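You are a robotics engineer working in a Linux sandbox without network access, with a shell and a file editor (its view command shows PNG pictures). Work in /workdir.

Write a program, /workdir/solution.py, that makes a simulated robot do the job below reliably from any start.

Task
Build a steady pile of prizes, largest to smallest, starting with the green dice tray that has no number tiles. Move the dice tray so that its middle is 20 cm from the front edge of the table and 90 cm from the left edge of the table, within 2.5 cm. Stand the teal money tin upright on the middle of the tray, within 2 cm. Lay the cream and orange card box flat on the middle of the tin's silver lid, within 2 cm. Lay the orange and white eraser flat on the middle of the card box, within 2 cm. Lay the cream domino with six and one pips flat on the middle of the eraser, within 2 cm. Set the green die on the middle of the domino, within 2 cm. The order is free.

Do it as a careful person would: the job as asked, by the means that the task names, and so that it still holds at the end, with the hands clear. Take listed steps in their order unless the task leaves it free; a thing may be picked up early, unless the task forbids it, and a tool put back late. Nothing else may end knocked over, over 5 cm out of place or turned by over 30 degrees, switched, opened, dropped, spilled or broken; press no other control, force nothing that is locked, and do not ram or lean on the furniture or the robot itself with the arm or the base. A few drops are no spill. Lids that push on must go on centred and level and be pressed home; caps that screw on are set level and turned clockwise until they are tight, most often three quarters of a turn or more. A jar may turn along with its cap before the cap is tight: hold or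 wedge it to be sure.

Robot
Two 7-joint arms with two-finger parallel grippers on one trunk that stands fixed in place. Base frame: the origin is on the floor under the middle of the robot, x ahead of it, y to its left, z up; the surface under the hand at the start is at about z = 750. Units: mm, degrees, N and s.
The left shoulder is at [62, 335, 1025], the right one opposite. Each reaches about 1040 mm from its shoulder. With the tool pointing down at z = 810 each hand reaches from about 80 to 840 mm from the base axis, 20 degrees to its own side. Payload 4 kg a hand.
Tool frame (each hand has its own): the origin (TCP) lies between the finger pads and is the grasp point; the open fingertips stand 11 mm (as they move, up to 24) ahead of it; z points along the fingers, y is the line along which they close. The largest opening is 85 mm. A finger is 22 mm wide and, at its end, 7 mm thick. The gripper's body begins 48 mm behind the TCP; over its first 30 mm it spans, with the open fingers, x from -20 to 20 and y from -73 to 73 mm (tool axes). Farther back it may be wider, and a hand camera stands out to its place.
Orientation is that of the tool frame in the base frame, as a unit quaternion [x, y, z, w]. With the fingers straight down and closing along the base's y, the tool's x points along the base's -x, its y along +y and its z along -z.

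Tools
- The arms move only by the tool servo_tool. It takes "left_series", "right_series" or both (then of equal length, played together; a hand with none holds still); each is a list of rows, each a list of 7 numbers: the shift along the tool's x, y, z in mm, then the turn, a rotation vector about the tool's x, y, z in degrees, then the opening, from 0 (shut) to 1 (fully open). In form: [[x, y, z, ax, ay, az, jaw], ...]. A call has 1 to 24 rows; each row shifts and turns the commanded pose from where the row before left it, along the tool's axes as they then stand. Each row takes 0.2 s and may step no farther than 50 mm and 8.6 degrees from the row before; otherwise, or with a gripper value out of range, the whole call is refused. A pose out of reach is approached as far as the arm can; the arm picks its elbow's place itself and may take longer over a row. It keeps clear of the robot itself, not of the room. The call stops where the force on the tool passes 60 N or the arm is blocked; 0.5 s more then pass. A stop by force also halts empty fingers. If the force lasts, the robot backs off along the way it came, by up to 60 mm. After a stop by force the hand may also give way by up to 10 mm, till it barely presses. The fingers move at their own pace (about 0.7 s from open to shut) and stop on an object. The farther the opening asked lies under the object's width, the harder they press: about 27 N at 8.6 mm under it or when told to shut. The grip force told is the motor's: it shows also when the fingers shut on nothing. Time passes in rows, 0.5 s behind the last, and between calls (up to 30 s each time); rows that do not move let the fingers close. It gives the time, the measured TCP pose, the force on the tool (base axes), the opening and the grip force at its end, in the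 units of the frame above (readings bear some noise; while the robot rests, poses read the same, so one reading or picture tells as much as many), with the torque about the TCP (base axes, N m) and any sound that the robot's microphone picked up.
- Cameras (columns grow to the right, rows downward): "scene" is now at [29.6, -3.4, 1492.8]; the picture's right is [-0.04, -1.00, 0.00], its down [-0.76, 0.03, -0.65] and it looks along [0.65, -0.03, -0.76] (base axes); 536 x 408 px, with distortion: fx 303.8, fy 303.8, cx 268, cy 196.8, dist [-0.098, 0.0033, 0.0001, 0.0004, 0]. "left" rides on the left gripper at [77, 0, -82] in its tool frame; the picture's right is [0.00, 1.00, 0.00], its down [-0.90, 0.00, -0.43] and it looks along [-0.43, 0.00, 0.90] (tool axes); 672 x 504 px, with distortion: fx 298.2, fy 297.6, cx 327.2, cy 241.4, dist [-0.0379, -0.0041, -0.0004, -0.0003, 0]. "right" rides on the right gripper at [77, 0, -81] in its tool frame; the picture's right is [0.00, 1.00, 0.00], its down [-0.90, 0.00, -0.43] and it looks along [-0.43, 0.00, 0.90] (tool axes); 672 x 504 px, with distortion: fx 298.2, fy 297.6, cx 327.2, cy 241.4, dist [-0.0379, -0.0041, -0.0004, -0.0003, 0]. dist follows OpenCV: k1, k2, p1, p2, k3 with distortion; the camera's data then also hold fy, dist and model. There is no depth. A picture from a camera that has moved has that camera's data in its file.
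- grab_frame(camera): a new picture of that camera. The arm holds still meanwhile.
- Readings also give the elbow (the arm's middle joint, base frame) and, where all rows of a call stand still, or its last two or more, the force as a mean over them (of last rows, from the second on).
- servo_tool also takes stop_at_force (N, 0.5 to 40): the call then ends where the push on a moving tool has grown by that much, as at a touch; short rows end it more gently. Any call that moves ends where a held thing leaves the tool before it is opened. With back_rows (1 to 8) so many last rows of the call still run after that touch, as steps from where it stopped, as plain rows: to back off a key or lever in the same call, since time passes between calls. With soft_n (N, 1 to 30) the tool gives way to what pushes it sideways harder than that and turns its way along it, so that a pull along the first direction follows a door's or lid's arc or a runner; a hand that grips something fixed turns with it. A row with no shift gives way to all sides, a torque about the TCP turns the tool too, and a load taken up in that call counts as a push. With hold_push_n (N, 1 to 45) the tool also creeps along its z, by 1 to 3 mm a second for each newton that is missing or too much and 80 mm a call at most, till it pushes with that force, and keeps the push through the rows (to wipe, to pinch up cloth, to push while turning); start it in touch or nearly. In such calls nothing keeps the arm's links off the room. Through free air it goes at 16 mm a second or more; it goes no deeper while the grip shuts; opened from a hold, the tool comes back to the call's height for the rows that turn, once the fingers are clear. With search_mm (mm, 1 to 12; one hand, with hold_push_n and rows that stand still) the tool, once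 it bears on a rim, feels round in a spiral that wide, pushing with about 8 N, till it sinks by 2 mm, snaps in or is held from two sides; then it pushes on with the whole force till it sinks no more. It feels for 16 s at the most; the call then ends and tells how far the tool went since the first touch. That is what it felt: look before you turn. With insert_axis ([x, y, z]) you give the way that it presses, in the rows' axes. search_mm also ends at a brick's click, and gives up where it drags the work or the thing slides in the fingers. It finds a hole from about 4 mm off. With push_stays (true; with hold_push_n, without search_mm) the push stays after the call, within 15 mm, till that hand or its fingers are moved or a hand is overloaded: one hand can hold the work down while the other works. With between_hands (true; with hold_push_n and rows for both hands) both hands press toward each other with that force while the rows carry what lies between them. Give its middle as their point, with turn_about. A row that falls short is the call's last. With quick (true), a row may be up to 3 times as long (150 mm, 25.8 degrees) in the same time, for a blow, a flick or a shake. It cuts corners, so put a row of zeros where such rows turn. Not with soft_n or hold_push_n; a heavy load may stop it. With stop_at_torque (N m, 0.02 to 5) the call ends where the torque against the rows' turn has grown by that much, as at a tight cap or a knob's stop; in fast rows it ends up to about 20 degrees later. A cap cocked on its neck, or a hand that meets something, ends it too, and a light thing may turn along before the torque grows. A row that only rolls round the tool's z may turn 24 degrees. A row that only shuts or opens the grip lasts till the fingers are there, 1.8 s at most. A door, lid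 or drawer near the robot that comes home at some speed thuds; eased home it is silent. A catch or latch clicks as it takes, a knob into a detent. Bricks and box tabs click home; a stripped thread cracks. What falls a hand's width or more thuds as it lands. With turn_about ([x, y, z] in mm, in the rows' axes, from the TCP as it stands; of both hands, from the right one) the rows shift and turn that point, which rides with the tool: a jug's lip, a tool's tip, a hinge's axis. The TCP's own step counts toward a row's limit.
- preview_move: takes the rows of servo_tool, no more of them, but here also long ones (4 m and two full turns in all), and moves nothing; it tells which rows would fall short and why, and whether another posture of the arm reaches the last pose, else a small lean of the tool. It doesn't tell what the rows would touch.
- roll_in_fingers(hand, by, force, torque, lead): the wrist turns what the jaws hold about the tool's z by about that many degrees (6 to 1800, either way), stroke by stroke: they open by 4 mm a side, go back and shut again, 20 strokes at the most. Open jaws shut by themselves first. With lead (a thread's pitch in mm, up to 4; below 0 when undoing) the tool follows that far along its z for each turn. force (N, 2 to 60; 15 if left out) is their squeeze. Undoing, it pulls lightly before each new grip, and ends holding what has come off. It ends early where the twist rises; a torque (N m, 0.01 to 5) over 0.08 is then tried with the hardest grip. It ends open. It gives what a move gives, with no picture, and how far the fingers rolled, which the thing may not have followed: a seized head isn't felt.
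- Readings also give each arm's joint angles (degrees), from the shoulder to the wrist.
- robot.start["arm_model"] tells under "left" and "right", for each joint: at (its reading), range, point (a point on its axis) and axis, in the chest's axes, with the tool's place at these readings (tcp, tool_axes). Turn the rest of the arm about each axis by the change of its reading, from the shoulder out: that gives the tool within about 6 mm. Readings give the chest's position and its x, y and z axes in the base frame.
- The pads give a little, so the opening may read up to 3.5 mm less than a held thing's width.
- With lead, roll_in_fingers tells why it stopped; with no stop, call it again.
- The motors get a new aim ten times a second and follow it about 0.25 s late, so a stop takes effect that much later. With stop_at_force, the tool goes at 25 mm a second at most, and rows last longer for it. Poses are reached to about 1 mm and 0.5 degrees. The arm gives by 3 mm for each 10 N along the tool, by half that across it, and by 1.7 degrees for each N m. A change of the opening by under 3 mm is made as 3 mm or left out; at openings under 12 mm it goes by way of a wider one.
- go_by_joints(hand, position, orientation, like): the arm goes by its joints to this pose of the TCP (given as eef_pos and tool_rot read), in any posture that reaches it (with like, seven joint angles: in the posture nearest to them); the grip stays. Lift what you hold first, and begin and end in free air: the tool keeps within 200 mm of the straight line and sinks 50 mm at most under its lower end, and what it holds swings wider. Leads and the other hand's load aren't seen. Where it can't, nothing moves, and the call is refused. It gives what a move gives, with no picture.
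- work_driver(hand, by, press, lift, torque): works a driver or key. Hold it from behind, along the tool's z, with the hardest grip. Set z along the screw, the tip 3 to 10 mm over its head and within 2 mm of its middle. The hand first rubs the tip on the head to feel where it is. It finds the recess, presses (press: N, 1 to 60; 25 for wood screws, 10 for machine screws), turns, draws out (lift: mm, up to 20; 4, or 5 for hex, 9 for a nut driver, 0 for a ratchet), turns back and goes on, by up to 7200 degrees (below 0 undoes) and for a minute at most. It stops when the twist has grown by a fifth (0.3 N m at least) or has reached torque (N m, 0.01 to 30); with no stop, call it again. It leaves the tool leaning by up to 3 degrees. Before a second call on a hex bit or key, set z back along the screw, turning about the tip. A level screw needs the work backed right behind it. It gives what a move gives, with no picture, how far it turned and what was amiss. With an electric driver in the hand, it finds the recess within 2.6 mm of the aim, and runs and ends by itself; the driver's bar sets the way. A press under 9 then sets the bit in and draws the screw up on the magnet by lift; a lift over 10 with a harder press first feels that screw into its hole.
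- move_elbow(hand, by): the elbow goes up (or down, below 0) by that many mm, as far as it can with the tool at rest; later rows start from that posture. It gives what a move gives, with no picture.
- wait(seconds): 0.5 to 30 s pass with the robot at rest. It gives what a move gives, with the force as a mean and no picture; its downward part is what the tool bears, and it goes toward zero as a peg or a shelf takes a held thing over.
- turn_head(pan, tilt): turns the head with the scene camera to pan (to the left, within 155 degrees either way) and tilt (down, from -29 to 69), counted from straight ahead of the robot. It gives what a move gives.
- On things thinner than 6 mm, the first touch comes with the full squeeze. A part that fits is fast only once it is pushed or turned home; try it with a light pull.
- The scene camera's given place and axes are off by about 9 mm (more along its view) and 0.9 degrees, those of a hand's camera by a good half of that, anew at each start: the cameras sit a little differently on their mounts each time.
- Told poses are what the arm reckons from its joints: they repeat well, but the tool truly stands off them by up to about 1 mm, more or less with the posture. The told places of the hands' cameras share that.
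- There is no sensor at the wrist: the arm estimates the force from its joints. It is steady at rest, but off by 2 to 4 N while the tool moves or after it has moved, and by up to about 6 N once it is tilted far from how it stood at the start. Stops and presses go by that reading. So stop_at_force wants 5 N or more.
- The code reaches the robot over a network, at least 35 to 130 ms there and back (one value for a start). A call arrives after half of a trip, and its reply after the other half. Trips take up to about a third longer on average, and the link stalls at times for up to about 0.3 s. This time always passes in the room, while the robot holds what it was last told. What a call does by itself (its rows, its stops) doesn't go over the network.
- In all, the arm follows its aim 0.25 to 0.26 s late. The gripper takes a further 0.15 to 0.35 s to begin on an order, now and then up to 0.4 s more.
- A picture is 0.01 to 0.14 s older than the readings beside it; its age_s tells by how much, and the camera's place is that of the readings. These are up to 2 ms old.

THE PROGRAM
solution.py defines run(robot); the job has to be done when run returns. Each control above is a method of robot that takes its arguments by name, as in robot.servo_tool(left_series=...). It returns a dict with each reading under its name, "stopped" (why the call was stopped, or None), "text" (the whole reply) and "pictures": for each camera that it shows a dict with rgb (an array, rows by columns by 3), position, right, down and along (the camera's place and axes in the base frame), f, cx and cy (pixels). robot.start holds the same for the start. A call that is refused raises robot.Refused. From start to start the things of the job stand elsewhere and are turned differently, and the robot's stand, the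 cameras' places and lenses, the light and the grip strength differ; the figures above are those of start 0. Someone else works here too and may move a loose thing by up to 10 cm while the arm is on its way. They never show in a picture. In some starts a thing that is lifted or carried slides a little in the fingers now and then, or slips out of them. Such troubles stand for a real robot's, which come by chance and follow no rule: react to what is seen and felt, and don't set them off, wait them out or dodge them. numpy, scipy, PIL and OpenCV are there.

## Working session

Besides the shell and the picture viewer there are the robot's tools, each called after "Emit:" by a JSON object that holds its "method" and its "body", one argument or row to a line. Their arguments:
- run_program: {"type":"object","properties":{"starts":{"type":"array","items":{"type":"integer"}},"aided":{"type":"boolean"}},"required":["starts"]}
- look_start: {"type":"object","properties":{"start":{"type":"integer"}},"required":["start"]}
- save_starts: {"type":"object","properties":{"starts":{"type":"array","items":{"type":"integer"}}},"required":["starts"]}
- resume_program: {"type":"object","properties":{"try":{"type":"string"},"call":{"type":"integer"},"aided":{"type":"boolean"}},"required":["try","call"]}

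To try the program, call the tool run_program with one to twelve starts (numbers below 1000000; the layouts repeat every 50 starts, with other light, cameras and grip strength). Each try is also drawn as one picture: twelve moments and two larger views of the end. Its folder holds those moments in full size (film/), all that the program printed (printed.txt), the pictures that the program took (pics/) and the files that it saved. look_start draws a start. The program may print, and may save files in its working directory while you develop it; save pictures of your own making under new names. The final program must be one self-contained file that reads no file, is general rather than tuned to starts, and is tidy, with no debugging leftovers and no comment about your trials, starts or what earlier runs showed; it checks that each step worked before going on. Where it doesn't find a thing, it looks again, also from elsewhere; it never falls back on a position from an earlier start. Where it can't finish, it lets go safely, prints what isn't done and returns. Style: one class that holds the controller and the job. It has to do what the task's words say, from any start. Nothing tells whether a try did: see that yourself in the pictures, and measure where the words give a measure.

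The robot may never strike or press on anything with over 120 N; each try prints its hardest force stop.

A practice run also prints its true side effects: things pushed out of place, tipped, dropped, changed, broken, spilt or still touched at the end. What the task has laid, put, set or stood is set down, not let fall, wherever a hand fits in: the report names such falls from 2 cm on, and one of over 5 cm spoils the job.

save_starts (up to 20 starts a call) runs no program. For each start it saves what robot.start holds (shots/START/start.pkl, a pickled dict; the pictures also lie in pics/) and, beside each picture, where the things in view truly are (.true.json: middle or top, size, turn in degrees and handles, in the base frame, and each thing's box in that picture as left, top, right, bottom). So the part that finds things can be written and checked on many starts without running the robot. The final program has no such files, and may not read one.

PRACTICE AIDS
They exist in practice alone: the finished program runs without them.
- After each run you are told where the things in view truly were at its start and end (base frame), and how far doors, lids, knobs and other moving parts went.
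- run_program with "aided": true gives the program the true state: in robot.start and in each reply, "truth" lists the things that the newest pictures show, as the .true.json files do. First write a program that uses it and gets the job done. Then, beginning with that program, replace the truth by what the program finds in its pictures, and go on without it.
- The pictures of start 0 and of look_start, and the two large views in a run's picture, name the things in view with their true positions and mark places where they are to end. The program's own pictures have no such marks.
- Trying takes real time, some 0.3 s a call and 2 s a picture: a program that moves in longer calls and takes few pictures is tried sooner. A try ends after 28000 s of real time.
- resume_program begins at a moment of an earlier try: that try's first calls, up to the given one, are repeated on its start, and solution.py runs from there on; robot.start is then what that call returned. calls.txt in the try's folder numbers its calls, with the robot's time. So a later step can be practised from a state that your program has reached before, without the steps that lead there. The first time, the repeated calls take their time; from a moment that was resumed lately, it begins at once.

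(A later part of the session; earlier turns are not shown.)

```bash
cd /workdir && ls && ls dev runs && cat mk.sh mkd.sh && wc -l dev/main.py dev/main_v4.py
```

```text
cal.py
chk.py
col.py
dev
fing.py
fm.py
hm.py
lg.sh
mk.sh
mkd.sh
mont.py
mounts.pkl
o0.txt
o1.txt
p1.py
pics
runs
shots
slips.py
solution.py
start0
t1.py
t10.py
t11.py
t12.py
t13.py
t14.py
t15.py
t16.py
t17.py
t18.py
t19.py
t2.py
t20.py
t21.py
t22.py
t23.py
t24.py
t25.py
t26.py
t27.py
t28.py
t29.py
t3.py
t30.py
t31.py
t32.py
t33.py
t34.py
t4.py
t5.py
t6.py
t7.py
t8.py
t9.py
tab.py
tops.py
v
dev:
aided.py
base.py
data.py
drop.py
exp1.py
exp2.py
m0.py
main.py
main_v1.py
main_v2.py
main_v3.py
main_v4.py
off.py
quiet.py
sol_prev.py
vis0.py
wrap.py

runs:
002_start1
004_start0
005_start0
006_start1
006_start2
006_start3
006_start4
006_start5
006_start6
006_start7
006_start8
007_start2
007_start3
007_start6
008_start10
008_start11
008_start12
008_start13
008_start14
008_start15
008_start16
008_start17
008_start18
008_start19
008_start20
008_start9
009_start101
010_start14
010_start16
010_start17
010_start20
010_start22
010_start23
010_start3
010_start9
011_start22
012_start22
013_start104
013_start105
013_start106
013_start107
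013_start108
013_start110
013_start111
013_start112
013_start113
013_start16
013_start22
013_start3
014_start104
014_start22
015_start105
015_start106
015_start107
015_start108
015_start110
015_start111
015_start112
015_start113
015_start16
015_start3
016_start150
016_start151
016_start152
016_start159
016_start164
016_start165
016_start167
016_start168
016_start169
016_start170
016_start171
016_start173
017_start200
017_start217
017_start220
017_start223
018_start173
019_start173
020_start200
020_start217
020_start220
020_start223
021_start216
021_start223
022_start300
022_start301
022_start302
022_start303
022_start304
022_start305
022_start306
022_start307
022_start308
022_start309
022_start310
022_start316
023_start200
023_start211
023_start214
023_start217
023_start220
023_start223
024_start200
024_start220
024_start223
025_start200
025_start211
025_start214
025_start217
025_start220
025_start223
cat dev/main.py dev/wrap.py > solution.py
cat dev/main.py dev/wrap.py dev/drop.py > solution.py; echo "WHO=$1; RANGE=$2" >> solution.py
  1110 dev/main.py
  1029 dev/main_v4.py
  2139 total
```

```bash
cd /workdir && sed -n 1,420p dev/main.py
```

```text
"""Piles up the prizes: dice tray, money tin, card box, eraser, domino and green die.

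The hand cameras survey the table, which gives their own mounting errors, the table's edges
and a height map of all that stands on it. Each prize is then found by matching a drawing of
its top face, taken with a grasp that keeps clear of its neighbours, set down by touch and
checked from above. Units are mm, degrees and N; places are in the base frame.
"""
import itertools
from types import SimpleNamespace

import cv2
import numpy as np
from scipy import fft
from scipy.optimize import least_squares
from scipy.spatial.transform import Rotation, Slerp

# The job and the table.
TABLE_Z = 750.0
FROM_FRONT, FROM_LEFT = 200.0, 900.0
EDGE_ROUNDING = 4.0     # seen from above, the padded edge ends this far inside the true one
ATTEMPTS = 12           # for each prize
LENIENT = 1.6           # widens a prize's tolerance once setting it again would be a bother

# Matching.
FAINT = 0.85            # share of a prize's sure score that will do on a pale prize, or for the tray in use
HALF_HIDDEN = 0.72      # share that will do from between the fingers
BLANK_SCORE = 0.8       # least score of a prize's blank back

# The robot.
SIDE = {"left": 1, "right": -1}
SHOULDER = np.array([62.0, 335.0, 1025.0])
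WRIST_TO_TCP = 309.0
EASY_REACH = 695.0      # from shoulder to wrist
CAMERA = np.array([77.0, 0.0, -82.0])
# The parts behind the fingers as boxes in tool axes, each as its spans in x, y and z.
HAND_PARTS = (((-20, 20), (-66, 66), (-100, -78)), ((-38, 38), (-38, 38), (-150, -102)),
              ((-55, -30), (-20, 20), (-124, -83)), ((66, 103), (-20, 20), (-120, -82)),
              ((38, 86), (-46, 46), (-168, -143)))
FULL_GAP = 85.0
TRAVEL_Z = (1000.0, 1060.0)     # an empty hand crosses the table this high: at least, and past tall things
HOVER = 60.0            # over a grasp
CARRY_CLEARANCE = 18.0
FLAT = 30               # prizes lower than this may be taken at a slant and slid by their top
CRAMPED = 25            # from this risk of a grasp on, the prize is first freed
EASY_TILT = 40          # at the pile; a prize that needs much more is first brought nearer
# Poses of the left hand as x, y, z, yaw and tilt; the right hand's are their mirror images.
PARK = (400, 480, 1100, 0, 10)
SURVEY = ((450, 700, 1090, 30, 15), (330, 400, 1090, 10, 10), (700, 470, 1060, 25, 35),
          (720, 130, 1060, -25, 35), (540, 270, 1090, 0, 20), (380, 120, 1080, -35, 10))
SURVEY_SHIFTS = ((0, 0, 0), (-70, 60, 20), (30, -70, 0))
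LOOK_SHIFTS = ((0, 0), (90, 0), (-90, 0), (0, 90), (0, -90))    # round a prize's last place

# The height map.
MAP_MIDDLE, MAP_HALF, MAP_CELL = np.array([700.0, 0.0]), (240, 440), 2.5
MAP_LEVELS = (0, 5, 10, 15, 21, 28, 36, 46, 60, 80, 100, 130, 170, 220, 280)

LEATHER, FELT, WOOD, SILVER = (95, 50, 48), (42, 100, 62), (205, 155, 90), (150, 145, 135)
CREAM, ORANGE, RUST, INK = (235, 237, 225), (250, 145, 60), (190, 110, 70), (45, 55, 50)

# The prizes from the bottom up, each in its own axes.
#   size      along x, y and z
#   deck      height and colour of the surface that bears the next prize
#   face      the top face as patches (x, y, size x, size y, colour); None is left out of matching
#   inner     size of the part of the face that is also matched without the outline
#   side      colour of the side walls, where they are matched too
#   symmetry  the turn after which the face looks the same
#   grain     mm a pixel for searching
#   sure      least match score that counts as found
#   grips     (x, y, yaw of the tool, width, height of the fingertips over the prize's foot)
#   squeeze   how far under its width the fingers are sent
#   within    how far off its place it may lie before it is set again
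PRIZES = (
    dict(name="dice tray", size=(190, 240, 38), deck=(6, FELT),
         face=[(0, 0, 190, 240, WOOD)], well=(174, 224),
         inner=(190, 240), side=(150, 105, 60), symmetry=180, grain=4.0, sure=0.68, redness=(-2, 0.3),
         grips=[(0, 115, 0, 8, 9), (0, -115, 0, 8, 9), (90, 0, 90, 8, 9), (-90, 0, 90, 8, 9)],
         squeeze=8, within=12),
    dict(name="money tin", size=(75, 105, 90), deck=(90, SILVER),
         face=[(0, 0, 75, 105, SILVER), (0, 0, 3.5, 30, INK)],
         inner=(20, 50), side=(40, 130, 135), symmetry=180, grain=2.5, sure=0.48, redness=(-0.2, 0.25),
         grips=[(0, 0, 90, 75, 42)],
         squeeze=17, within=9),
    dict(name="card box", size=(92, 68, 20), deck=(20, CREAM),
         face=[(-52, 0, 12, 60, CREAM), (0, 0, 92, 68, CREAM), (33, 0, 17, 68, RUST),
               (-33.5, 0, 5, 68, RUST), (-23, 0, 3, 44, (160, 170, 165)), (-41, 0, 3, 14, INK),
               (3, 0, 10, 10, (210, 160, 130))]
         + [(3 + 13 * np.cos(a), 13 * np.sin(a), 4.5, 4.5, INK) for a in np.radians(range(0, 360, 30))],
         inner=(86, 62), side=(150, 145, 135), symmetry=360, grain=2.5, sure=0.68, redness=(-0.2, 0.25),
         grips=[(0, 0, 0, 68, 2), (12, 0, 0, 68, 2), (-12, 0, 0, 68, 2)],
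         squeeze=4.5, within=8),
    dict(name="eraser", size=(22, 62, 12), deck=(12, CREAM),
         face=[(0, 0, 22, 62, CREAM), (0, 10, 22, 37, ORANGE), (0, 11, 4, 28, (200, 105, 50))],
         inner=(18, 58), side=(170, 140, 110), symmetry=360, grain=2.0, sure=0.78, redness=(0.15, 2),
         grips=[(0, 0, 0, 62, 2), (0, 0, 90, 22, 2), (0, 10, 90, 22, 2), (0, -10, 90, 22, 2)],
         squeeze=10, within=7),
    dict(name="domino", size=(24, 48, 8), deck=(8, CREAM),
         face=[(0, 0, 24, 48, CREAM), (0, 0, 20, 1, (130, 130, 120)), (0, -12, 3.2, 3.2, INK)]
         + [(x, y, 3.2, 3.2, INK) for x in (-5.7, 0, 5.7) for y in (6.3, 17.7)],
         back=[(0, 0, 24, 48, CREAM)],
         inner=(20, 44), side=(170, 170, 160), symmetry=360, grain=1.5, sure=0.58, redness=(-0.2, 0.25),
         grips=[(0, 0, 0, 48, 2), (0, 0, 90, 24, 2), (0, 8, 90, 24, 2), (0, -8, 90, 24, 2)],
         squeeze=10, within=5),
    dict(name="green die", size=(16, 16, 16), deck=(16, CREAM),
         face=[(0, 0, 16, 16, (60, 125, 72)), (0, 0, 12, 12, (105, 162, 112))]
         + [(x, y, 3.2, 3.2, (170, 210, 172)) for x in (-4, 4) for y in (-4, 4)],
         inner=None, side=(50, 100, 58), symmetry=90, grain=1.5, sure=0.45, redness=(-2, -0.1),
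         grips=[(0, 0, 0, 16, 2), (0, 0, 90, 16, 2)],
         squeeze=10, within=5),
)


class PileBuilder:
    """The controller and the job. A pose is (position, axes); a place is [x, y, foot z, yaw]."""

    def __init__(self, robot):
        self.robot = robot
        self.state = dict(robot.start)
        self.gap = {hand: min(FULL_GAP, self.state[f"{hand}_finger_gap"]) for hand in SIDE}
        self.parked = set()
        self.mounts = {}
        self.survey_views = []
        self.looks = []
        self.heights = np.full([2 * n + 1 for n in MAP_HALF], TABLE_Z + MAP_LEVELS[-1], np.float32)
        self.goal = None
        self.prizes = [SimpleNamespace(**{"well": None, "back": None, **spec}, place=None, laid=False, upset=None,
                                       attempts=0, bumps=0, failed_grasps=[]) for spec in PRIZES]
        self.pile = []

    # ---------------------------------------------------------------- geometry

    @staticmethod
    def wrap(angle, period=360.0):
        return (angle + period / 2) % period - period / 2

    @staticmethod
    def turn(yaw):
        return Rotation.from_euler("z", yaw, degrees=True).as_matrix()

    @staticmethod
    def tool_axes(yaw, tilt):
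        """Fingers down with the camera on the far side, tipped forward by tilt, then turned by yaw."""
        return Rotation.from_euler("ZY", [yaw, -tilt], degrees=True).as_matrix() @ np.diag([1.0, -1.0, -1.0])

    @staticmethod
    def fingertip(gap):
        """How far the fingertips stand ahead of the TCP; they swing on links as they close."""
        link = 57.15
        return 11 + np.sqrt(link ** 2 - (gap / 2 - 5.5) ** 2) - np.sqrt(link ** 2 - (FULL_GAP / 2 - 5.5) ** 2)

    @staticmethod
    def wrist_from_shoulder(hand, pose):
        return pose[0] - WRIST_TO_TCP * pose[1][:, 2] - SHOULDER * [1, SIDE[hand], 1]

    def overreach(self, hand, pose):
        distance = np.linalg.norm(self.wrist_from_shoulder(hand, pose))
        return max(0.0, distance - EASY_REACH, 330 - distance)

    @staticmethod
    def raised(pose, by):
        return pose[0] + [0, 0, by], pose[1]

    def finger_sections(self, gap):
        """Cuts through one finger and its links: tool z, half the size in x, inner y, outer y."""
        tip, pad = self.fingertip(gap), gap / 2
        return np.array([(tip, 11, pad, pad + 7), (tip - 33, 11, pad, pad + 8), (tip - 42, 14, pad, pad + 22),
                         (tip - 58, 20, max(pad - 8, 0), pad + 31), (-78, 20, 0, 66)])

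    def hand_points(self, gap):
        """Points all over the fingers and the hand, in tool axes."""
        cuts = self.finger_sections(gap)
        cuts = np.vstack([np.linspace(a, b, 6, endpoint=False) for a, b in zip(cuts, cuts[1:])])
        points = [(x * half, side * y, z) for z, half, inner, outer in cuts for x in (-1, -0.5, 0, 0.5, 1)
                  for y in np.linspace(inner, outer, 3) for side in (-1, 1)]
        for part in HAND_PARTS:
            points += itertools.product(*(np.linspace(a, b, (b - a) // 20 + 2) for a, b in part))
        return np.array(points)

    def body_points(self, hand, pose, hand_points):
        """The hand's points at this pose, and points under the wrist and the forearm."""
        position, axes = pose
        wrist = position - WRIST_TO_TCP * axes[:, 2]
        to_elbow = [0, 0, 150] - self.wrist_from_shoulder(hand, pose)
        spine = np.vstack([np.linspace(position - 170 * axes[:, 2], wrist, 7),
                           wrist + np.outer(range(25, 226, 25), to_elbow / np.linalg.norm(to_elbow))])
        radii = np.interp(np.linalg.norm(spine - wrist, axis=1), [0, 70], [64, 44])
        rays = np.array([ray for ray in itertools.product((-1, 0, 1), (-1, 0, 1), (-1, 0)) if any(ray)])
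        arm = spine[:, None] + radii[:, None, None] * rays / np.linalg.norm(rays, axis=1, keepdims=True)
        return np.vstack([position + hand_points @ axes.T, arm.reshape(-1, 3)])

    @staticmethod
    def stature(prize):
        """How high the prize may stand over what it rests on."""
        return min(prize.size[:2]) if prize.upset else prize.size[2]

    def foot_points(self, prize, place):
        xs, ys = (np.linspace(-size / 2, size / 2, size // 10 + 2) for size in prize.size[:2])
        return place[:3] + np.array(list(itertools.product(xs, ys, [0]))) @ self.turn(place[3]).T

    # ---------------------------------------------------------------- motion

    def pose(self, hand):
        return (np.array(self.state[f"{hand}_eef_pos"], float),
                Rotation.from_quat(self.state[f"{hand}_tool_rot"]).as_matrix())

    def command(self, control, **arguments):
        """Runs one control and keeps its readings. Returns why it was stopped, or None."""
        try:
            reply = control(**arguments)
        except self.robot.Refused as refusal:
            return f"refused: {refusal}"
        self.state.update(reply)
        return reply["stopped"]

    def series(self, hand, poses):
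        """The servo rows that lead from the present pose through the given ones."""
        chain = [self.pose(hand), *poses]
        rows = [[*(axes.T @ (goal - start)), *Rotation.from_matrix(axes.T @ goal_axes).as_rotvec(degrees=True),
                 self.gap[hand] / FULL_GAP] for (start, axes), (goal, goal_axes) in zip(chain, chain[1:])]
        return {f"{hand}_series": np.array(rows).tolist()}

    def glide(self, hand, *poses, step=35.0):
        """Moves through the poses, easing in and out. Tells whether the hand got to the last one."""
        chain = [self.pose(hand), *poses]
        points = np.array([position for position, _ in chain])
        turns = Rotation.from_matrix([axes for _, axes in chain])
        effort = np.maximum(np.linalg.norm(np.diff(points, axis=0), axis=1) / step,
                            np.degrees((turns[:-1].inv() * turns[1:]).magnitude()) / 7)
        marks = np.r_[0, np.cumsum(effort + 1e-6)]
        calls = int(np.ceil(1.5 * marks[-1] / 24))
        rows = int(np.ceil(1.5 * marks[-1] / calls))
        share = np.arange(1, rows + 1) / rows
        for call in range(calls):
            at = (call + share ** 2 * (3 - 2 * share)) / calls * marks[-1]
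            leg = zip(np.column_stack([np.interp(at, marks, column) for column in points.T]),
                      Slerp(marks, turns)(at).as_matrix())
            if self.command(self.robot.servo_tool, **self.series(hand, leg)):
                return False
        return np.linalg.norm(self.pose(hand)[0] - points[-1]) < 5

    def feel(self, hand, pose, step, force):
        """Creeps to the pose until the hand touches something. Returns why it was stopped, or None."""
        start = self.pose(hand)[0]
        rows = int(np.clip(np.ceil(np.linalg.norm(pose[0] - start) / step), 1, 24))
        leg = [(position, pose[1]) for position in np.linspace(start, pose[0], rows + 1)[1:]]
        return self.command(self.robot.servo_tool, **self.series(hand, leg), stop_at_force=force)

    def set_gap(self, hand, gap):
        self.gap[hand] = float(np.clip(gap, 0, FULL_GAP))
        self.command(self.robot.servo_tool, **{f"{hand}_series": [[0, 0, 0, 0, 0, 0, self.gap[hand] / FULL_GAP]]})

    def can_follow(self, hand, poses):
        try:
            return f"{hand} hand would fall short" not in self.robot.preview_move(**self.series(hand, poses))
        except self.robot.Refused:
            return False

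    def backed_off(self, hand, pose, z):
        """The pose drawn back along the fingers up to z, kept within easy reach."""
        position, axes = pose
        back = -axes[:, 2] + [0, 0, 0.2]
        position = position + back * max(0.0, z - position[2]) / back[2]
        wrist = self.wrist_from_shoulder(hand, (position, axes))
        distance = np.linalg.norm(wrist)
        return position + wrist * [1, 1, 0] * (np.clip(distance, 380, EASY_REACH + 10) / distance - 1), axes

    def way_up(self, hand, pose, z, heights):
        """The pose, raised until the open hand can back off from it to z untouched, and the pose there."""
        points = self.hand_points(FULL_GAP)
        while True:
            above = self.backed_off(hand, pose, z)
            swept = [self.body_points(hand, (spot, pose[1]), points) for spot in np.linspace(pose[0], above[0], 10)]
            if pose[0][2] >= z or self.sunk(heights, np.vstack(swept)).max() < -15:
                return pose, above
            pose = self.raised(pose, 10)

    def travel(self, hand, pose):
        """Takes the empty hand up, opens it, and takes it across and down to the pose or as low as is clear."""
        self.parked.discard(hand)
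        heights = cv2.dilate(self.obstacles(), np.ones((9, 9), np.uint8))
        lane = cv2.line(np.zeros_like(heights), *self.cells(np.array([self.pose(hand)[0], pose[0]]))[:, ::-1].tolist(),
                        1, int(400 / MAP_CELL))
        z = np.clip((heights * lane).max() + 75, *TRAVEL_Z)
        if self.pose(hand)[0][2] < z - 10:
            self.glide(hand, *self.way_up(hand, self.pose(hand), z, heights), step=45)
        if self.gap[hand] < FULL_GAP:
            self.set_gap(hand, FULL_GAP)
        pose, above = self.way_up(hand, pose, z, heights)
        if not (self.swing(hand, above) or self.glide(hand, above)):
            return False
        return np.allclose(above[0], pose[0]) or self.glide(hand, pose, step=45)

    def swing(self, hand, pose):
        """Goes to the pose by the joints, in a posture that leaves each of them room. Tells whether it did."""
        position, axes = pose
        wrist = self.wrist_from_shoulder(hand, pose)
        bearing = np.degrees(np.arctan2(wrist[1], wrist[0]))
        yaw = np.degrees(np.arctan2(axes[0, 1], -axes[1, 1]))
        tilt = np.degrees(np.arcsin(axes[2, 0]))
        mirror = -SIDE[hand]
        posture = np.array([mirror * bearing - 22, 35, -28, 80, 12, 70 - tilt, mirror * self.wrap(yaw - bearing) - 8])
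        return not self.command(self.robot.go_by_joints, hand=hand, position=position.tolist(),
                                orientation=Rotation.from_matrix(axes).as_quat().tolist(), like=posture.tolist())

    def station(self, hand, x, y, z, yaw, tilt):
        return np.array([x, y * SIDE[hand], z], float), self.tool_axes(yaw * SIDE[hand], tilt)

    def park(self, hand):
        if hand not in self.parked and self.travel(hand, self.station(hand, *PARK)):
            self.parked.add(hand)

    def make_room_for(self, hand):
        self.park("left" if hand == "right" else "right")

    # ---------------------------------------------------------------- pictures

    def photo(self, hand):
        self.command(self.robot.wait, seconds=0.5)
        picture = self.robot.grab_frame(camera=hand)["pictures"][hand]
        lens = np.array([[picture["f"], 0, picture["cx"]],
                         [0, picture.get("fy", picture["f"]), picture["cy"]], [0, 0, 1]])
        told_axes = np.column_stack([picture["right"], picture["down"], picture["along"]])
        view = SimpleNamespace(
            rgb=cv2.undistort(picture["rgb"], lens, np.array(picture.get("dist", [0] * 5), float)), lens=lens,
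            told=(np.array(picture["position"], float), Rotation.from_matrix(told_axes).as_matrix()),
            tool=self.pose(hand), gap=min(FULL_GAP, self.state[f"{hand}_finger_gap"]))
        self.aim(view, self.mounts.get(hand, np.zeros(6)))
        self.mask_fingers(view, 3 if hand in self.mounts else 30)
        return view

    @staticmethod
    def aim(view, mount):
        """Places the view's camera: as told, then shifted and turned by the error of its mount."""
        view.origin = view.told[0] + view.told[1] @ mount[:3]
        view.axes = view.told[1] @ Rotation.from_rotvec(mount[3:], degrees=True).as_matrix()

    @staticmethod
    def project(view, points):
        seen = (points - view.origin) @ view.axes @ view.lens.T
        return seen[..., :2] / np.maximum(seen[..., 2:], 3.0)

    @staticmethod
    def unproject(view, pixels, z):
        rays = np.column_stack([pixels, np.ones(len(pixels))]) @ np.linalg.inv(view.lens).T @ view.axes.T
        return view.origin + rays * (z - view.origin[2]) / rays[:, 2:]

    def mask_fingers(self, view, margin):
        """Marks the pixels that the hand itself leaves clear."""
        cuts = self.finger_sections(view.gap)
        parts = [[(x * half, side * y, z) for z, half, *span in pair for x in (-1, 1) for y in span]
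                 for pair in zip(cuts, cuts[1:]) for side in (-1, 1)]
        parts.append(list(itertools.product((-20, 20), (-40, 40), (-52, -78))))
        view.clear = np.zeros(view.rgb.shape[:2], np.uint8)
        view.clear[2:-2, 2:-2] = 255
        for part in parts:
            self.hide(view, view.tool[0] + np.array(part) @ view.tool[1].T, margin)

    def hide(self, view, corners, margin):
        """Leaves the pixels of a convex body out of all matching."""
        outline = cv2.convexHull(self.project(view, corners).astype(np.int32))
        cv2.fillConvexPoly(view.clear, outline, 0)
        cv2.polylines(view.clear, [outline], True, 0, 2 * margin)

    @staticmethod
    def plan_view(view, image, middle, half, cell, z, yaw=0.0):
        """The image as seen from straight above on the plane at z: rows run along x, columns along y."""
        cos, sin = np.cos(np.radians(yaw)), np.sin(np.radians(yaw))
        row, column = cell * np.array([cos, sin, 0]), cell * np.array([-sin, cos, 0])
        corner = np.array([middle[0], middle[1], z]) - half[0] * row - half[1] * column
        warp = view.lens @ view.axes.T @ np.column_stack([column, row, corner - view.origin])
        return cv2.warpPerspective(image, warp, (2 * half[1] + 1, 2 * half[0] + 1),
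                                   flags=cv2.INTER_LINEAR | cv2.WARP_INVERSE_MAP)

    @staticmethod
    def shades(rgb):
        """Brightness, redness and blueness on a log scale, where a change of light only shifts them."""
        level = np.log(rgb.astype(np.float32) + 20)
        return np.dstack([level.mean(axis=2) - 4.7, level[..., 0] - level[..., 1], level[..., 2] - level[..., 1]])

    def calibrate(self, views):
        """Finds the camera's mount error that makes the table top look the same from all views."""
        half, cell, patch = (275, 550), 2.0, 16
        mount = np.zeros(6)
        for reach in (12, 5):
            maps = []
            for view in views:
                self.aim(view, mount)
                shades = self.shades(self.plan_view(view, cv2.GaussianBlur(view.rgb, (0, 0), 0.7),
                                                    MAP_MIDDLE, half, cell, TABLE_Z))
                shades = shades[..., :2] * np.float32([1, 2])
                texture = cv2.GaussianBlur(shades, (0, 0), 1) - cv2.GaussianBlur(shades, (0, 0), 5)
                clear = self.plan_view(view, view.clear, MAP_MIDDLE, half, cell, TABLE_Z)
                whole = cv2.erode(clear, np.ones((2 * patch + 9, 2 * patch + 9), np.uint8), borderValue=0) > 250
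                maps.append((view, np.clip(texture, -0.1, 0.1), whole))
            pairs = []
            for (one, texture, whole), (other, other_texture, other_whole) in itertools.combinations(maps, 2):
                cells = np.argwhere((whole & other_whole)[2 * patch:-2 * patch:patch, 2 * patch:-2 * patch:patch])
                links = [self.track(texture, other_texture, spot, patch, reach) for spot in (cells + 2) * patch]
                links = np.array([link for link in links if link is not None]).reshape(-1, 2, 2)
                points = np.dstack([MAP_MIDDLE + (links - half) * cell, np.full((len(links), 2), TABLE_Z)])
                pairs.append((one, self.project(one, points[:, 0]), other, self.project(other, points[:, 1])))
            for scale in (4, 1):
                mount = least_squares(self.misfit, mount, loss="cauchy", f_scale=scale, args=(views, pairs)).x
        agreeing = np.abs(self.misfit(mount, views, pairs)) < 1.5
        return mount if agreeing.sum() > 200 else None

    @staticmethod
    def track(image, other, spot, patch, reach):
        """A spot of one image and the spot of the other that looks like it, or None."""
        def around(source, radius):
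            return source[spot[0] - radius:spot[0] + radius + 1, spot[1] - radius:spot[1] + radius + 1]

        scores = cv2.matchTemplate(around(other, patch + reach), around(image, patch), cv2.TM_CCOEFF_NORMED)
        i, j = np.unravel_index(scores.argmax(), scores.shape)
        if scores[i, j] < 0.5 or min(i, j) == 0 or max(i, j) == 2 * reach:
            return None
        fine = [0.5 * (a - c) / (a + c - 2 * b - 1e-6) for a, b, c in (scores[i - 1:i + 2, j], scores[i, j - 1:j + 2])]
        return spot, spot + [i - reach, j - reach] + fine

    def misfit(self, mount, views, pairs):
        for view in views:
```

```bash
cd /workdir && sed -n 420,790p dev/main.py
```

```text
        for view in views:
            self.aim(view, mount)
        gaps = [(self.unproject(one, pixels, TABLE_Z) - self.unproject(other, other_pixels, TABLE_Z))[:, :2].ravel()
                for one, pixels, other, other_pixels in pairs]
        return np.concatenate([*gaps, mount / [5, 5, 5, 0.5, 0.5, 0.5]])

    # ---------------------------------------------------------------- the table

    def survey(self, shift):
        """Photographs the whole table with both hands and brings the height map up to date."""
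        self.survey_views = []
        for hand in ("right", "left"):
            self.make_room_for(hand)
            views = [self.photo(hand) for station in SURVEY
                     if self.travel(hand, self.station(hand, *np.add(station, [*shift, 0, 0])))]
            if hand not in self.mounts:
                mount = self.calibrate(views)
                if mount is None:
                    continue
                self.mounts[hand] = mount
            for view in views:
                self.aim(view, self.mounts[hand])
                self.mask_fingers(view, 4)
                self.carve(view)
            self.survey_views += views

    def find_edge(self, middle, half, yaws):
        """The straight edge where the leather begins, going along yaw: a point on it and that yaw, or None."""
        cell, band, best = 2.0, 5, (0.5, None)
        redness = [np.where(view.clear > 0, self.shades(view.rgb)[..., 1], -9) + 9 for view in self.survey_views]
        for yaw in yaws:
            red = np.max([self.plan_view(view, image, middle, half, cell, TABLE_Z, yaw)
                          for view, image in zip(self.survey_views, redness)], axis=0) - 9
            seen = (red > -2).sum(axis=1)
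            profile = np.clip((red - 0.1) / 0.15, 0, 1).sum(axis=1) / np.maximum(seen, 1)
            rise = np.convolve(profile, np.repeat([1 / band, -1 / band], band), "valid")
            rise *= seen[:len(rise)] > half[1] / 2
            if rise.max() > best[0]:
                inward = (rise.argmax() + band - 0.5 - half[0]) * cell - EDGE_ROUNDING
                best = rise.max(), (middle + self.turn(yaw)[:2, 0] * inward, yaw)
        return best[1]

    def find_goal(self):
        """The tray's place, measured from the table's front and left edges, or None."""
        front = self.find_edge(np.array([350.0, 0.0]), (150, 350), np.arange(-15, 15.1, 1))
        front = front and self.find_edge(front[0], (30, 400), front[1] + np.arange(-1, 1.1, 0.25))
        if front is None:
            return None
        point, yaw = front
        inward, leftward = self.turn(yaw)[:2, :2].T
        left = self.find_edge(point + FROM_FRONT * inward + FROM_LEFT * leftward, (150, 90), [yaw - 90])
        if left is None:
            return None
        self.heights[(self.map_points() - point) @ inward < 20] = TABLE_Z
        return np.array([*(left[0] - FROM_LEFT * leftward), TABLE_Z, yaw])

    # ---------------------------------------------------------------- the height map

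    @staticmethod
    def map_points():
        return MAP_MIDDLE + MAP_CELL * np.moveaxis(np.mgrid[-MAP_HALF[0]:MAP_HALF[0] + 1,
                                                            -MAP_HALF[1]:MAP_HALF[1] + 1], 0, 2)

    @staticmethod
    def cells(points):
        return np.round((points[:, :2] - MAP_MIDDLE) / MAP_CELL + MAP_HALF).astype(np.int32)

    def carve(self, view):
        """Lowers the height map wherever the view sees through to bare leather."""
        light, red, blue = np.moveaxis(self.shades(cv2.GaussianBlur(view.rgb, (0, 0), 1)), 2, 0)
        reddish = (red > 0.15) & (view.clear > 0)
        if reddish.mean() < 0.02:
            return
        coarse = np.clip(light[::4, ::4] * 80 + 150, 0, 255).astype(np.uint8)
        around = (cv2.resize(cv2.medianBlur(coarse, 51), light.shape[::-1]) - 150.0) / 80
        bare = (reddish & (red > 0.5 * np.median(red[reddish])) & (light < around + 0.35)
                & (np.abs(blue - np.median(blue[reddish])) < 0.18))
        bare = cv2.morphologyEx(bare.astype(np.uint8) * 255, cv2.MORPH_OPEN, np.ones((7, 7), np.uint8))
        for z in TABLE_Z + np.array(MAP_LEVELS):
            if z < view.origin[2] - 80:
                free = self.plan_view(view, bare, MAP_MIDDLE, MAP_HALF, MAP_CELL, z) > 200
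                self.heights[free & (self.heights > z)] = z

    def paint(self, heights, prize, place, z, grow):
        """Sets the map to z over the prize's footprint, widened by grow."""
        corners = (np.array(prize.size[:2]) / 2 + grow) * [(1, 1), (1, -1), (-1, -1), (-1, 1)]
        cells = self.cells(place[:2] + corners @ self.turn(place[3])[:2, :2].T)
        cv2.fillConvexPoly(heights, cells[:, ::-1].copy(), float(z))

    def obstacles(self, moving=None):
        """The height map with the prizes where last seen, but for the one that is to be moved."""
        heights = self.heights.copy()
        known = [prize for prize in self.prizes if prize.place is not None]
        for prize in known:
            self.paint(heights, prize, prize.place, TABLE_Z, 5)
        for prize in known:
            if prize is not moving:
                shape = np.zeros_like(heights)
                self.paint(shape, prize, prize.place, prize.place[2] + self.stature(prize), 0)
                if prize.well:
                    self.paint(shape, prize, prize.place, prize.place[2] + prize.deck[0], -11)
                heights = np.maximum(heights, shape)
        return heights

    def sunk(self, heights, points):
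        """How deep each point lies in the height map; below zero it is clear."""
        return heights[tuple(np.clip(self.cells(points), 0, np.array(heights.shape) - 1).T)] - points[:, 2]

    # ---------------------------------------------------------------- finding the prizes

    @staticmethod
    def drawing(prize, half):
        """The top face at four pixels a mm, as layers: colour, cover, well, outer window, inner window."""
        length, width = prize.size[:2]
        rim = np.clip(min(length, width) / 4, 5, 12)
        layers = np.zeros((8 * half + 1, 8 * half + 1, 7), np.float32)

        def patch(x, y, size_x, size_y):
            return layers[tuple(slice(round(4 * (half + at) - 2 * size), round(4 * (half + at) + 2 * size))
                                for at, size in ((x, size_x), (y, size_y)))]

        for *box, colour in prize.face:
            patch(*box)[..., :4] = *colour, 1
        for layer, size in enumerate((prize.well, (length + 2 * rim, width + 2 * rim), prize.inner), start=4):
            if size:
                patch(0, 0, *size)[..., layer] = 1
        return layers

    @staticmethod
    def in_perspective(prize, layers, ground, nadir, distance):
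        """Adds the walls, well floor and ground that a camera sees from a distance above the nadir pixel."""
        def sunken(image, depth):
            scale = distance / (distance + depth)
            return cv2.warpAffine(image, np.column_stack([scale * np.eye(2), (1 - scale) * nadir[::-1]]), image.shape)

        cover, well, outer, inner = np.moveaxis(layers[..., 3:], 2, 0)
        height = prize.size[2]
        whole = np.max([sunken(cover, depth) for depth in np.linspace(0, height, 6)], axis=0)
        rgb = layers[..., :3] + (whole - cover)[..., None] * prize.side + (1 - whole)[..., None] * ground
        rgb += (well * sunken(well, height - prize.deck[0]))[..., None] * (prize.deck[1] - rgb)
        return rgb, np.maximum(outer, sunken(outer, min(height, 16))), inner

    def match(self, prize, view, middle, radius, level, cell, yaws, count=1):
        """The best (score, place) pairs for the prize resting on a level (height, colour) near middle."""
        z = level[0] + prize.size[2]
        distance = max(view.origin[2] - z, 50)
        reach = (np.broadcast_to(radius, 2) / cell).astype(int)
        half = int((np.hypot(*prize.size[:2]) / 2 + 22) / cell)
        nadir = half + (view.origin[:2] - middle[:2]) / cell
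        drawing = self.drawing(prize, int((half + 1) * cell))
        drawing[..., :5] = cv2.GaussianBlur(drawing[..., :5], (0, 0), max(2.4, 2 * cell))
        blur = max(0.3, 0.4 * cell * view.lens[0, 0] / distance)
        gain = np.float32([0.6, 1, 1])
        picture = self.plan_view(view, cv2.GaussianBlur(view.rgb, (0, 0), blur), middle, reach + half, cell, z)
        clear = self.plan_view(view, view.clear, middle, reach + half, cell, z) > 250
        shape = [fft.next_fast_len(size, True) for size in clear.shape]

        def spectra(rgb, window):
            shades = np.moveaxis(self.shades(rgb) * gain, 2, 0)
            return fft.rfft2(np.array([window, *(shades * window), (shades ** 2).sum(axis=0) * window]), shape)

        def likeness(rgb, window, hue_weight):
            enough = min(0.6 * window.sum(), 0.9 * (distance / cell) ** 2)
            return self.correlate(seen, spectra(rgb, window), shape, reach, hue_weight, enough)

        seen = spectra(picture, clear.astype(np.float32))
        inner_share = 0.75 if level[1] == CREAM else 0.5    # outlines hardly show on the pale prizes
        scores = []
        for yaw in yaws:
            warp = cv2.getRotationMatrix2D((0, 0), -yaw, 4 * cell)
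            warp[:, 2] = len(drawing) // 2 - warp[:, :2] @ [half, half]
            turned = cv2.warpAffine(drawing, warp, (2 * half + 1, 2 * half + 1),
                                    flags=cv2.INTER_NEAREST | cv2.WARP_INVERSE_MAP)
            rgb, outer, inner = self.in_perspective(prize, turned, level[1], nadir, distance)
            score = likeness(rgb, outer, 2.0)
            scores.append(score + inner_share * (likeness(rgb, inner, 0.0) - score) if prize.inner else score)
        scores, found = np.array(scores) * self.right_hue(prize, picture, clear, cell)[half:-half, half:-half], []
        apart = int(0.6 * max(prize.size[:2]) / cell)
        for _ in range(count):
            k, i, j = np.unravel_index(scores.argmax(), scores.shape)
            found.append((scores[k, i, j], np.array([*(middle[:2] + ([i, j] - reach) * cell), level[0], yaws[k]])))
            scores[:, max(0, i - apart):i + apart + 1, max(0, j - apart):j + apart + 1] = -1
        return found

    def right_hue(self, prize, picture, clear, cell):
        """Where in a plan view the middle of the prize's face could lie, going by its colour."""
        patch = (int(0.7 * min(prize.size[:2]) / cell) | 1,) * 2
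        share = cv2.blur(clear.astype(np.float32), patch)
        redness = cv2.blur(self.shades(picture)[..., 1] * clear, patch) / np.maximum(share, 1e-3)
        return (share < 0.3) | ((prize.redness[0] < redness) & (redness < prize.redness[1]))

    @staticmethod
    def correlate(seen, drawn, shape, reach, hue_weight, enough):
        """Normalised correlation of two windowed images at all shifts, from their spectra.

        Faint contrast, a wrong mean hue and fewer than enough pixels in view each lower the score.
        """
        drawn = drawn.conj()
        products = np.concatenate([seen * drawn[0], seen[0] * drawn[1:], [(seen[1:4] * drawn[1:4]).sum(axis=0)]])
        sums = fft.irfft2(products, shape)[:, :2 * reach[0] + 1, :2 * reach[1] + 1]
        area, seen_sum, drawn_sum = np.maximum(sums[0], 1), sums[1:4], sums[5:8]
        seen_spread = sums[4] - (seen_sum ** 2).sum(axis=0) / area
        drawn_spread = sums[8] - (drawn_sum ** 2).sum(axis=0) / area
        shared = sums[9] - (seen_sum * drawn_sum).sum(axis=0) / area
        seen_spread += 0.05 * drawn_spread + hue_weight * ((seen_sum - drawn_sum)[1:] ** 2).sum(axis=0) / area
        visible = np.clip(2 * area / enough - 1, 0, 1)
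        return visible * shared / np.sqrt(np.maximum(seen_spread * drawn_spread, 1e-3))

    def levels(self):
        """Height and colour of each surface that a prize may rest on."""
        return [(TABLE_Z, LEATHER)] + [(prize.place[2] + prize.deck[0], prize.deck[1]) for prize in self.pile]

    def level_under(self, point):
        inside = [np.all(np.abs((point[:2] - prize.place[:2]) @ self.turn(prize.place[3])[:2, :2])
                         < np.array(prize.size[:2]) / 2 + 2) for prize in self.pile]
        return [level for level, bears in zip(self.levels(), [True, *inside]) if bears][-1]

    def spot(self, prize, view, near, radius, levels, sure):
        """The prize's exact place near a point of the view, or None if no match scores above sure."""
        best = (0.0, None)
        for level in levels:
            (_, place), = self.match(prize, view, near, radius, level, prize.grain, np.arange(0, prize.symmetry, 10))
            (score, place), = self.match(prize, view, place, 4 * prize.grain, level, prize.grain / 3,
                                         place[3] + np.arange(-8, 8.1, 1))
            needed = sure * (FAINT if level[1] in (SILVER, CREAM) or (prize.well and prize.laid) else 1)
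            if score > max(best[0], needed) and (prize in self.pile or level == self.level_under(place)):
                best = score, place
        return best[1]

    def pale_pixels(self, view):
        """Where the view shows the cream or the bright orange of a prize, but not the tray's wood."""
        light, red, blue = np.moveaxis(self.shades(cv2.GaussianBlur(view.rgb, (0, 0), 0.7)), 2, 0)
        light -= np.median(light[view.clear > 0])
        pale = ((light > 0.35) & (red - blue < 0.33)) | ((light > 0.1) & (red - blue > 1))
        return cv2.morphologyEx(pale.astype(np.uint8) * 255, cv2.MORPH_CLOSE, np.ones((11, 11), np.uint8))

    def pale_patch(self, views, near):
        """The map points of the largest pale thing that the views agree on where the table was bare."""
        def views_showing(images, z):
            return sum(self.plan_view(view, image, MAP_MIDDLE, MAP_HALF, MAP_CELL, z) > 127
                       for view, image in zip(views, images))

        clear = [view.clear for view in views]
        pale = [view.clear & self.pale_pixels(view) for view in views]
        points = self.map_points()
        bare = cv2.dilate(self.heights, np.ones((7, 7), np.uint8)) <= TABLE_Z
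        bare &= np.linalg.norm(points - near[:2], axis=2) < 170
        largest = np.zeros((0, 2))
        for z in TABLE_Z + np.arange(5, 65, 5):
            agreed = bare & (views_showing(pale, z) >= np.maximum(views_showing(clear, z), 2))
            count, labels = cv2.connectedComponents(agreed.astype(np.uint8))
            largest = max([largest, *(points[labels == label] for label in range(1, count))], key=len)
        return largest

    def find_upset(self, prize):
        """Searches the latest looks for the fallen prize, leaning, on edge or face down. Tells whether it is there."""
        for view in self.looks:
            self.hide_prizes(view, [other for other in self.prizes[1:] if other is not prize])
        patch = self.pale_patch(self.looks, prize.place)
        if len(patch) * MAP_CELL ** 2 < 0.3 * max(prize.size) * prize.size[2]:
            return False
        middle = patch.mean(axis=0)
        lengthwise = np.linalg.svd(patch - middle, full_matrices=False)[2][0]
        yaw = np.degrees(np.arctan2(lengthwise[1], lengthwise[0])) - 90 * np.argmax(prize.size)
        level = self.level_under(middle)
        prize.place, prize.upset = np.array([*middle, level[0], yaw]), SimpleNamespace(patch=patch - middle)
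        blank = SimpleNamespace(**{**vars(prize), "face": prize.back, "inner": None})
        if prize.back and any(self.spot(blank, view, prize.place, 15, [level], BLANK_SCORE) is not None
                              for view in self.looks):
            prize.face, prize.inner, prize.upset = prize.back, None, None
        return True

    def hide_prizes(self, view, prizes):
        for prize in prizes:
            if prize.place is not None:
                foot = self.foot_points(prize, prize.place)
                self.hide(view, np.vstack([foot, foot + [0, 0, self.stature(prize)]]), 3)

    def candidates(self, prize):
        """The likeliest places of the prize in the latest survey."""
        level = self.levels()[0]
        found = [hit for view in self.survey_views
                 for hit in self.match(prize, view, self.unproject(view, [view.lens[:2, 2] - [0, 40]], TABLE_Z)[0],
                                       (260, 340), level, prize.grain, np.arange(0, prize.symmetry, 15), count=2)]
        places = []
        for _, place in sorted(found, key=lambda hit: -hit[0]):
            if all(np.linalg.norm(place[:2] - other[:2]) > 60 for other in places):
                places.append(place)
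        return places[:3]

    def inspect(self, point):
        """A close view of the point from as nearly above it as a hand can get, or None."""
        options = []
        for hand, tilt in itertools.product(SIDE, range(15, 61, 5)):
            bearing = np.degrees(np.arctan2(point[1] - SHOULDER[1] * SIDE[hand], point[0] - SHOULDER[0]))
            yaw = bearing if tilt > 20 else 0
            axes = self.tool_axes(yaw, tilt)
            pose = point - 300 * self.tool_axes(yaw, tilt - 15)[:, 2] - axes @ CAMERA, axes
            cost = tilt + 3 * self.overreach(hand, pose) + 0.1 * abs(bearing) + 10 * (hand in self.parked)
            options.append((cost, hand, pose))
        _, hand, pose = min(options, key=lambda option: option[0])
        self.make_room_for(hand)
        if not self.travel(hand, self.raised(pose, max(0.0, TABLE_Z + 170 - pose[0][2]))):
            return None
        view = self.photo(hand)
        self.carve(view)
        return view

    def look_at(self, prize, guess):
        """Looks for the prize around a guessed place and notes where it is. Tells whether it was there."""
        view = self.inspect(guess[:3] + [0, 0, prize.size[2]])
        if view is None:
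            return False
        self.looks.append(view)
        close = self.pile and np.linalg.norm(guess[:2] - self.goal[:2]) < 300
        place = self.spot(prize, view, guess, 140, self.levels()[:None if close else 1], prize.sure)
        if place is None:
            return False
        prize.place, prize.upset = place, None
        if place[2] > TABLE_Z:
            self.follow_tray(view, prize)
        return True

    def follow_tray(self, view, prize):
        """Finds the tray under the pile and this prize. If it has shifted, so has the pile."""
        self.hide_prizes(view, [*self.pile[1:], prize])
        tray = self.pile[0]
        place = self.spot(tray, view, tray.place, 110, self.levels()[:1], tray.sure)
        if place is not None and np.linalg.norm(place[:2] - tray.place[:2]) > 7:
            shift = (place - tray.place) * [1, 1, 0, 0]
            for piled in self.pile:
                piled.place = piled.place + shift

    def locate(self, prize):
        """Finds the prize: round its last place, lying flat or upset by a fall, else anywhere on the table."""
        last, self.looks = prize.place, []
        if prize.face is prize.back and prize.laid and last is not None and self.level_under(last)[1] == CREAM:
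            return True     # a blank back does not show on the pile, so its setting down by touch has to do
        if last is not None and (any(self.look_at(prize, last + [*shift, 0, 0]) for shift in LOOK_SHIFTS)
                                 or (prize.size[2] < FLAT and self.find_upset(prize))):
            return True
        prize.place = None
        for shift in SURVEY_SHIFTS:
            if last is not None or any(shift):
                self.survey(shift)
            if any(self.look_at(prize, guess) for guess in self.candidates(prize)):
                return True
        return False

    # ---------------------------------------------------------------- grasping

    def grasp_pose(self, prize, place, grasp):
        """The tool's pose that has the middle of the pads' contact on the grip point."""
        x, y, _, width, low = grasp.grip
        axes = self.tool_axes(place[3] + grasp.yaw, grasp.tilt)
        pad = np.array(list(itertools.product(np.linspace(-11, 11, 12), [0],
                                              self.fingertip(width) - np.arange(0, 38, 2)))) @ axes.T
        height = low - pad[:, 2].min()
        contact = pad[pad[:, 2] + height < prize.size[2] + 0.1].mean(axis=0)
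        return place[:3] + self.turn(place[3]) @ [x, y, 0] + [-contact[0], -contact[1], height], axes

    def plan_grasp(self, prize, places, grips, spares=(24, 14, 8)):
        """The grasp that best keeps clear of everything and within reach at all of the places."""
        heights = cv2.dilate(self.obstacles(prize), np.ones((3, 3), np.uint8), iterations=min(prize.bumps, 2))
        near = cv2.dilate(heights, np.ones((5, 5), np.uint8))
        tilts = sorted(range(-25, 66, 5), key=abs) if prize.size[2] < FLAT else (0, 10, 20)
        best = SimpleNamespace(cost=np.inf)
        for grip, spare in itertools.product(grips, spares):
            gap = min(FULL_GAP, grip[3] + spare)
            points = self.hand_points(gap)
            for hand, flip, tilt in itertools.product(SIDE, (0, 180), tilts):
```

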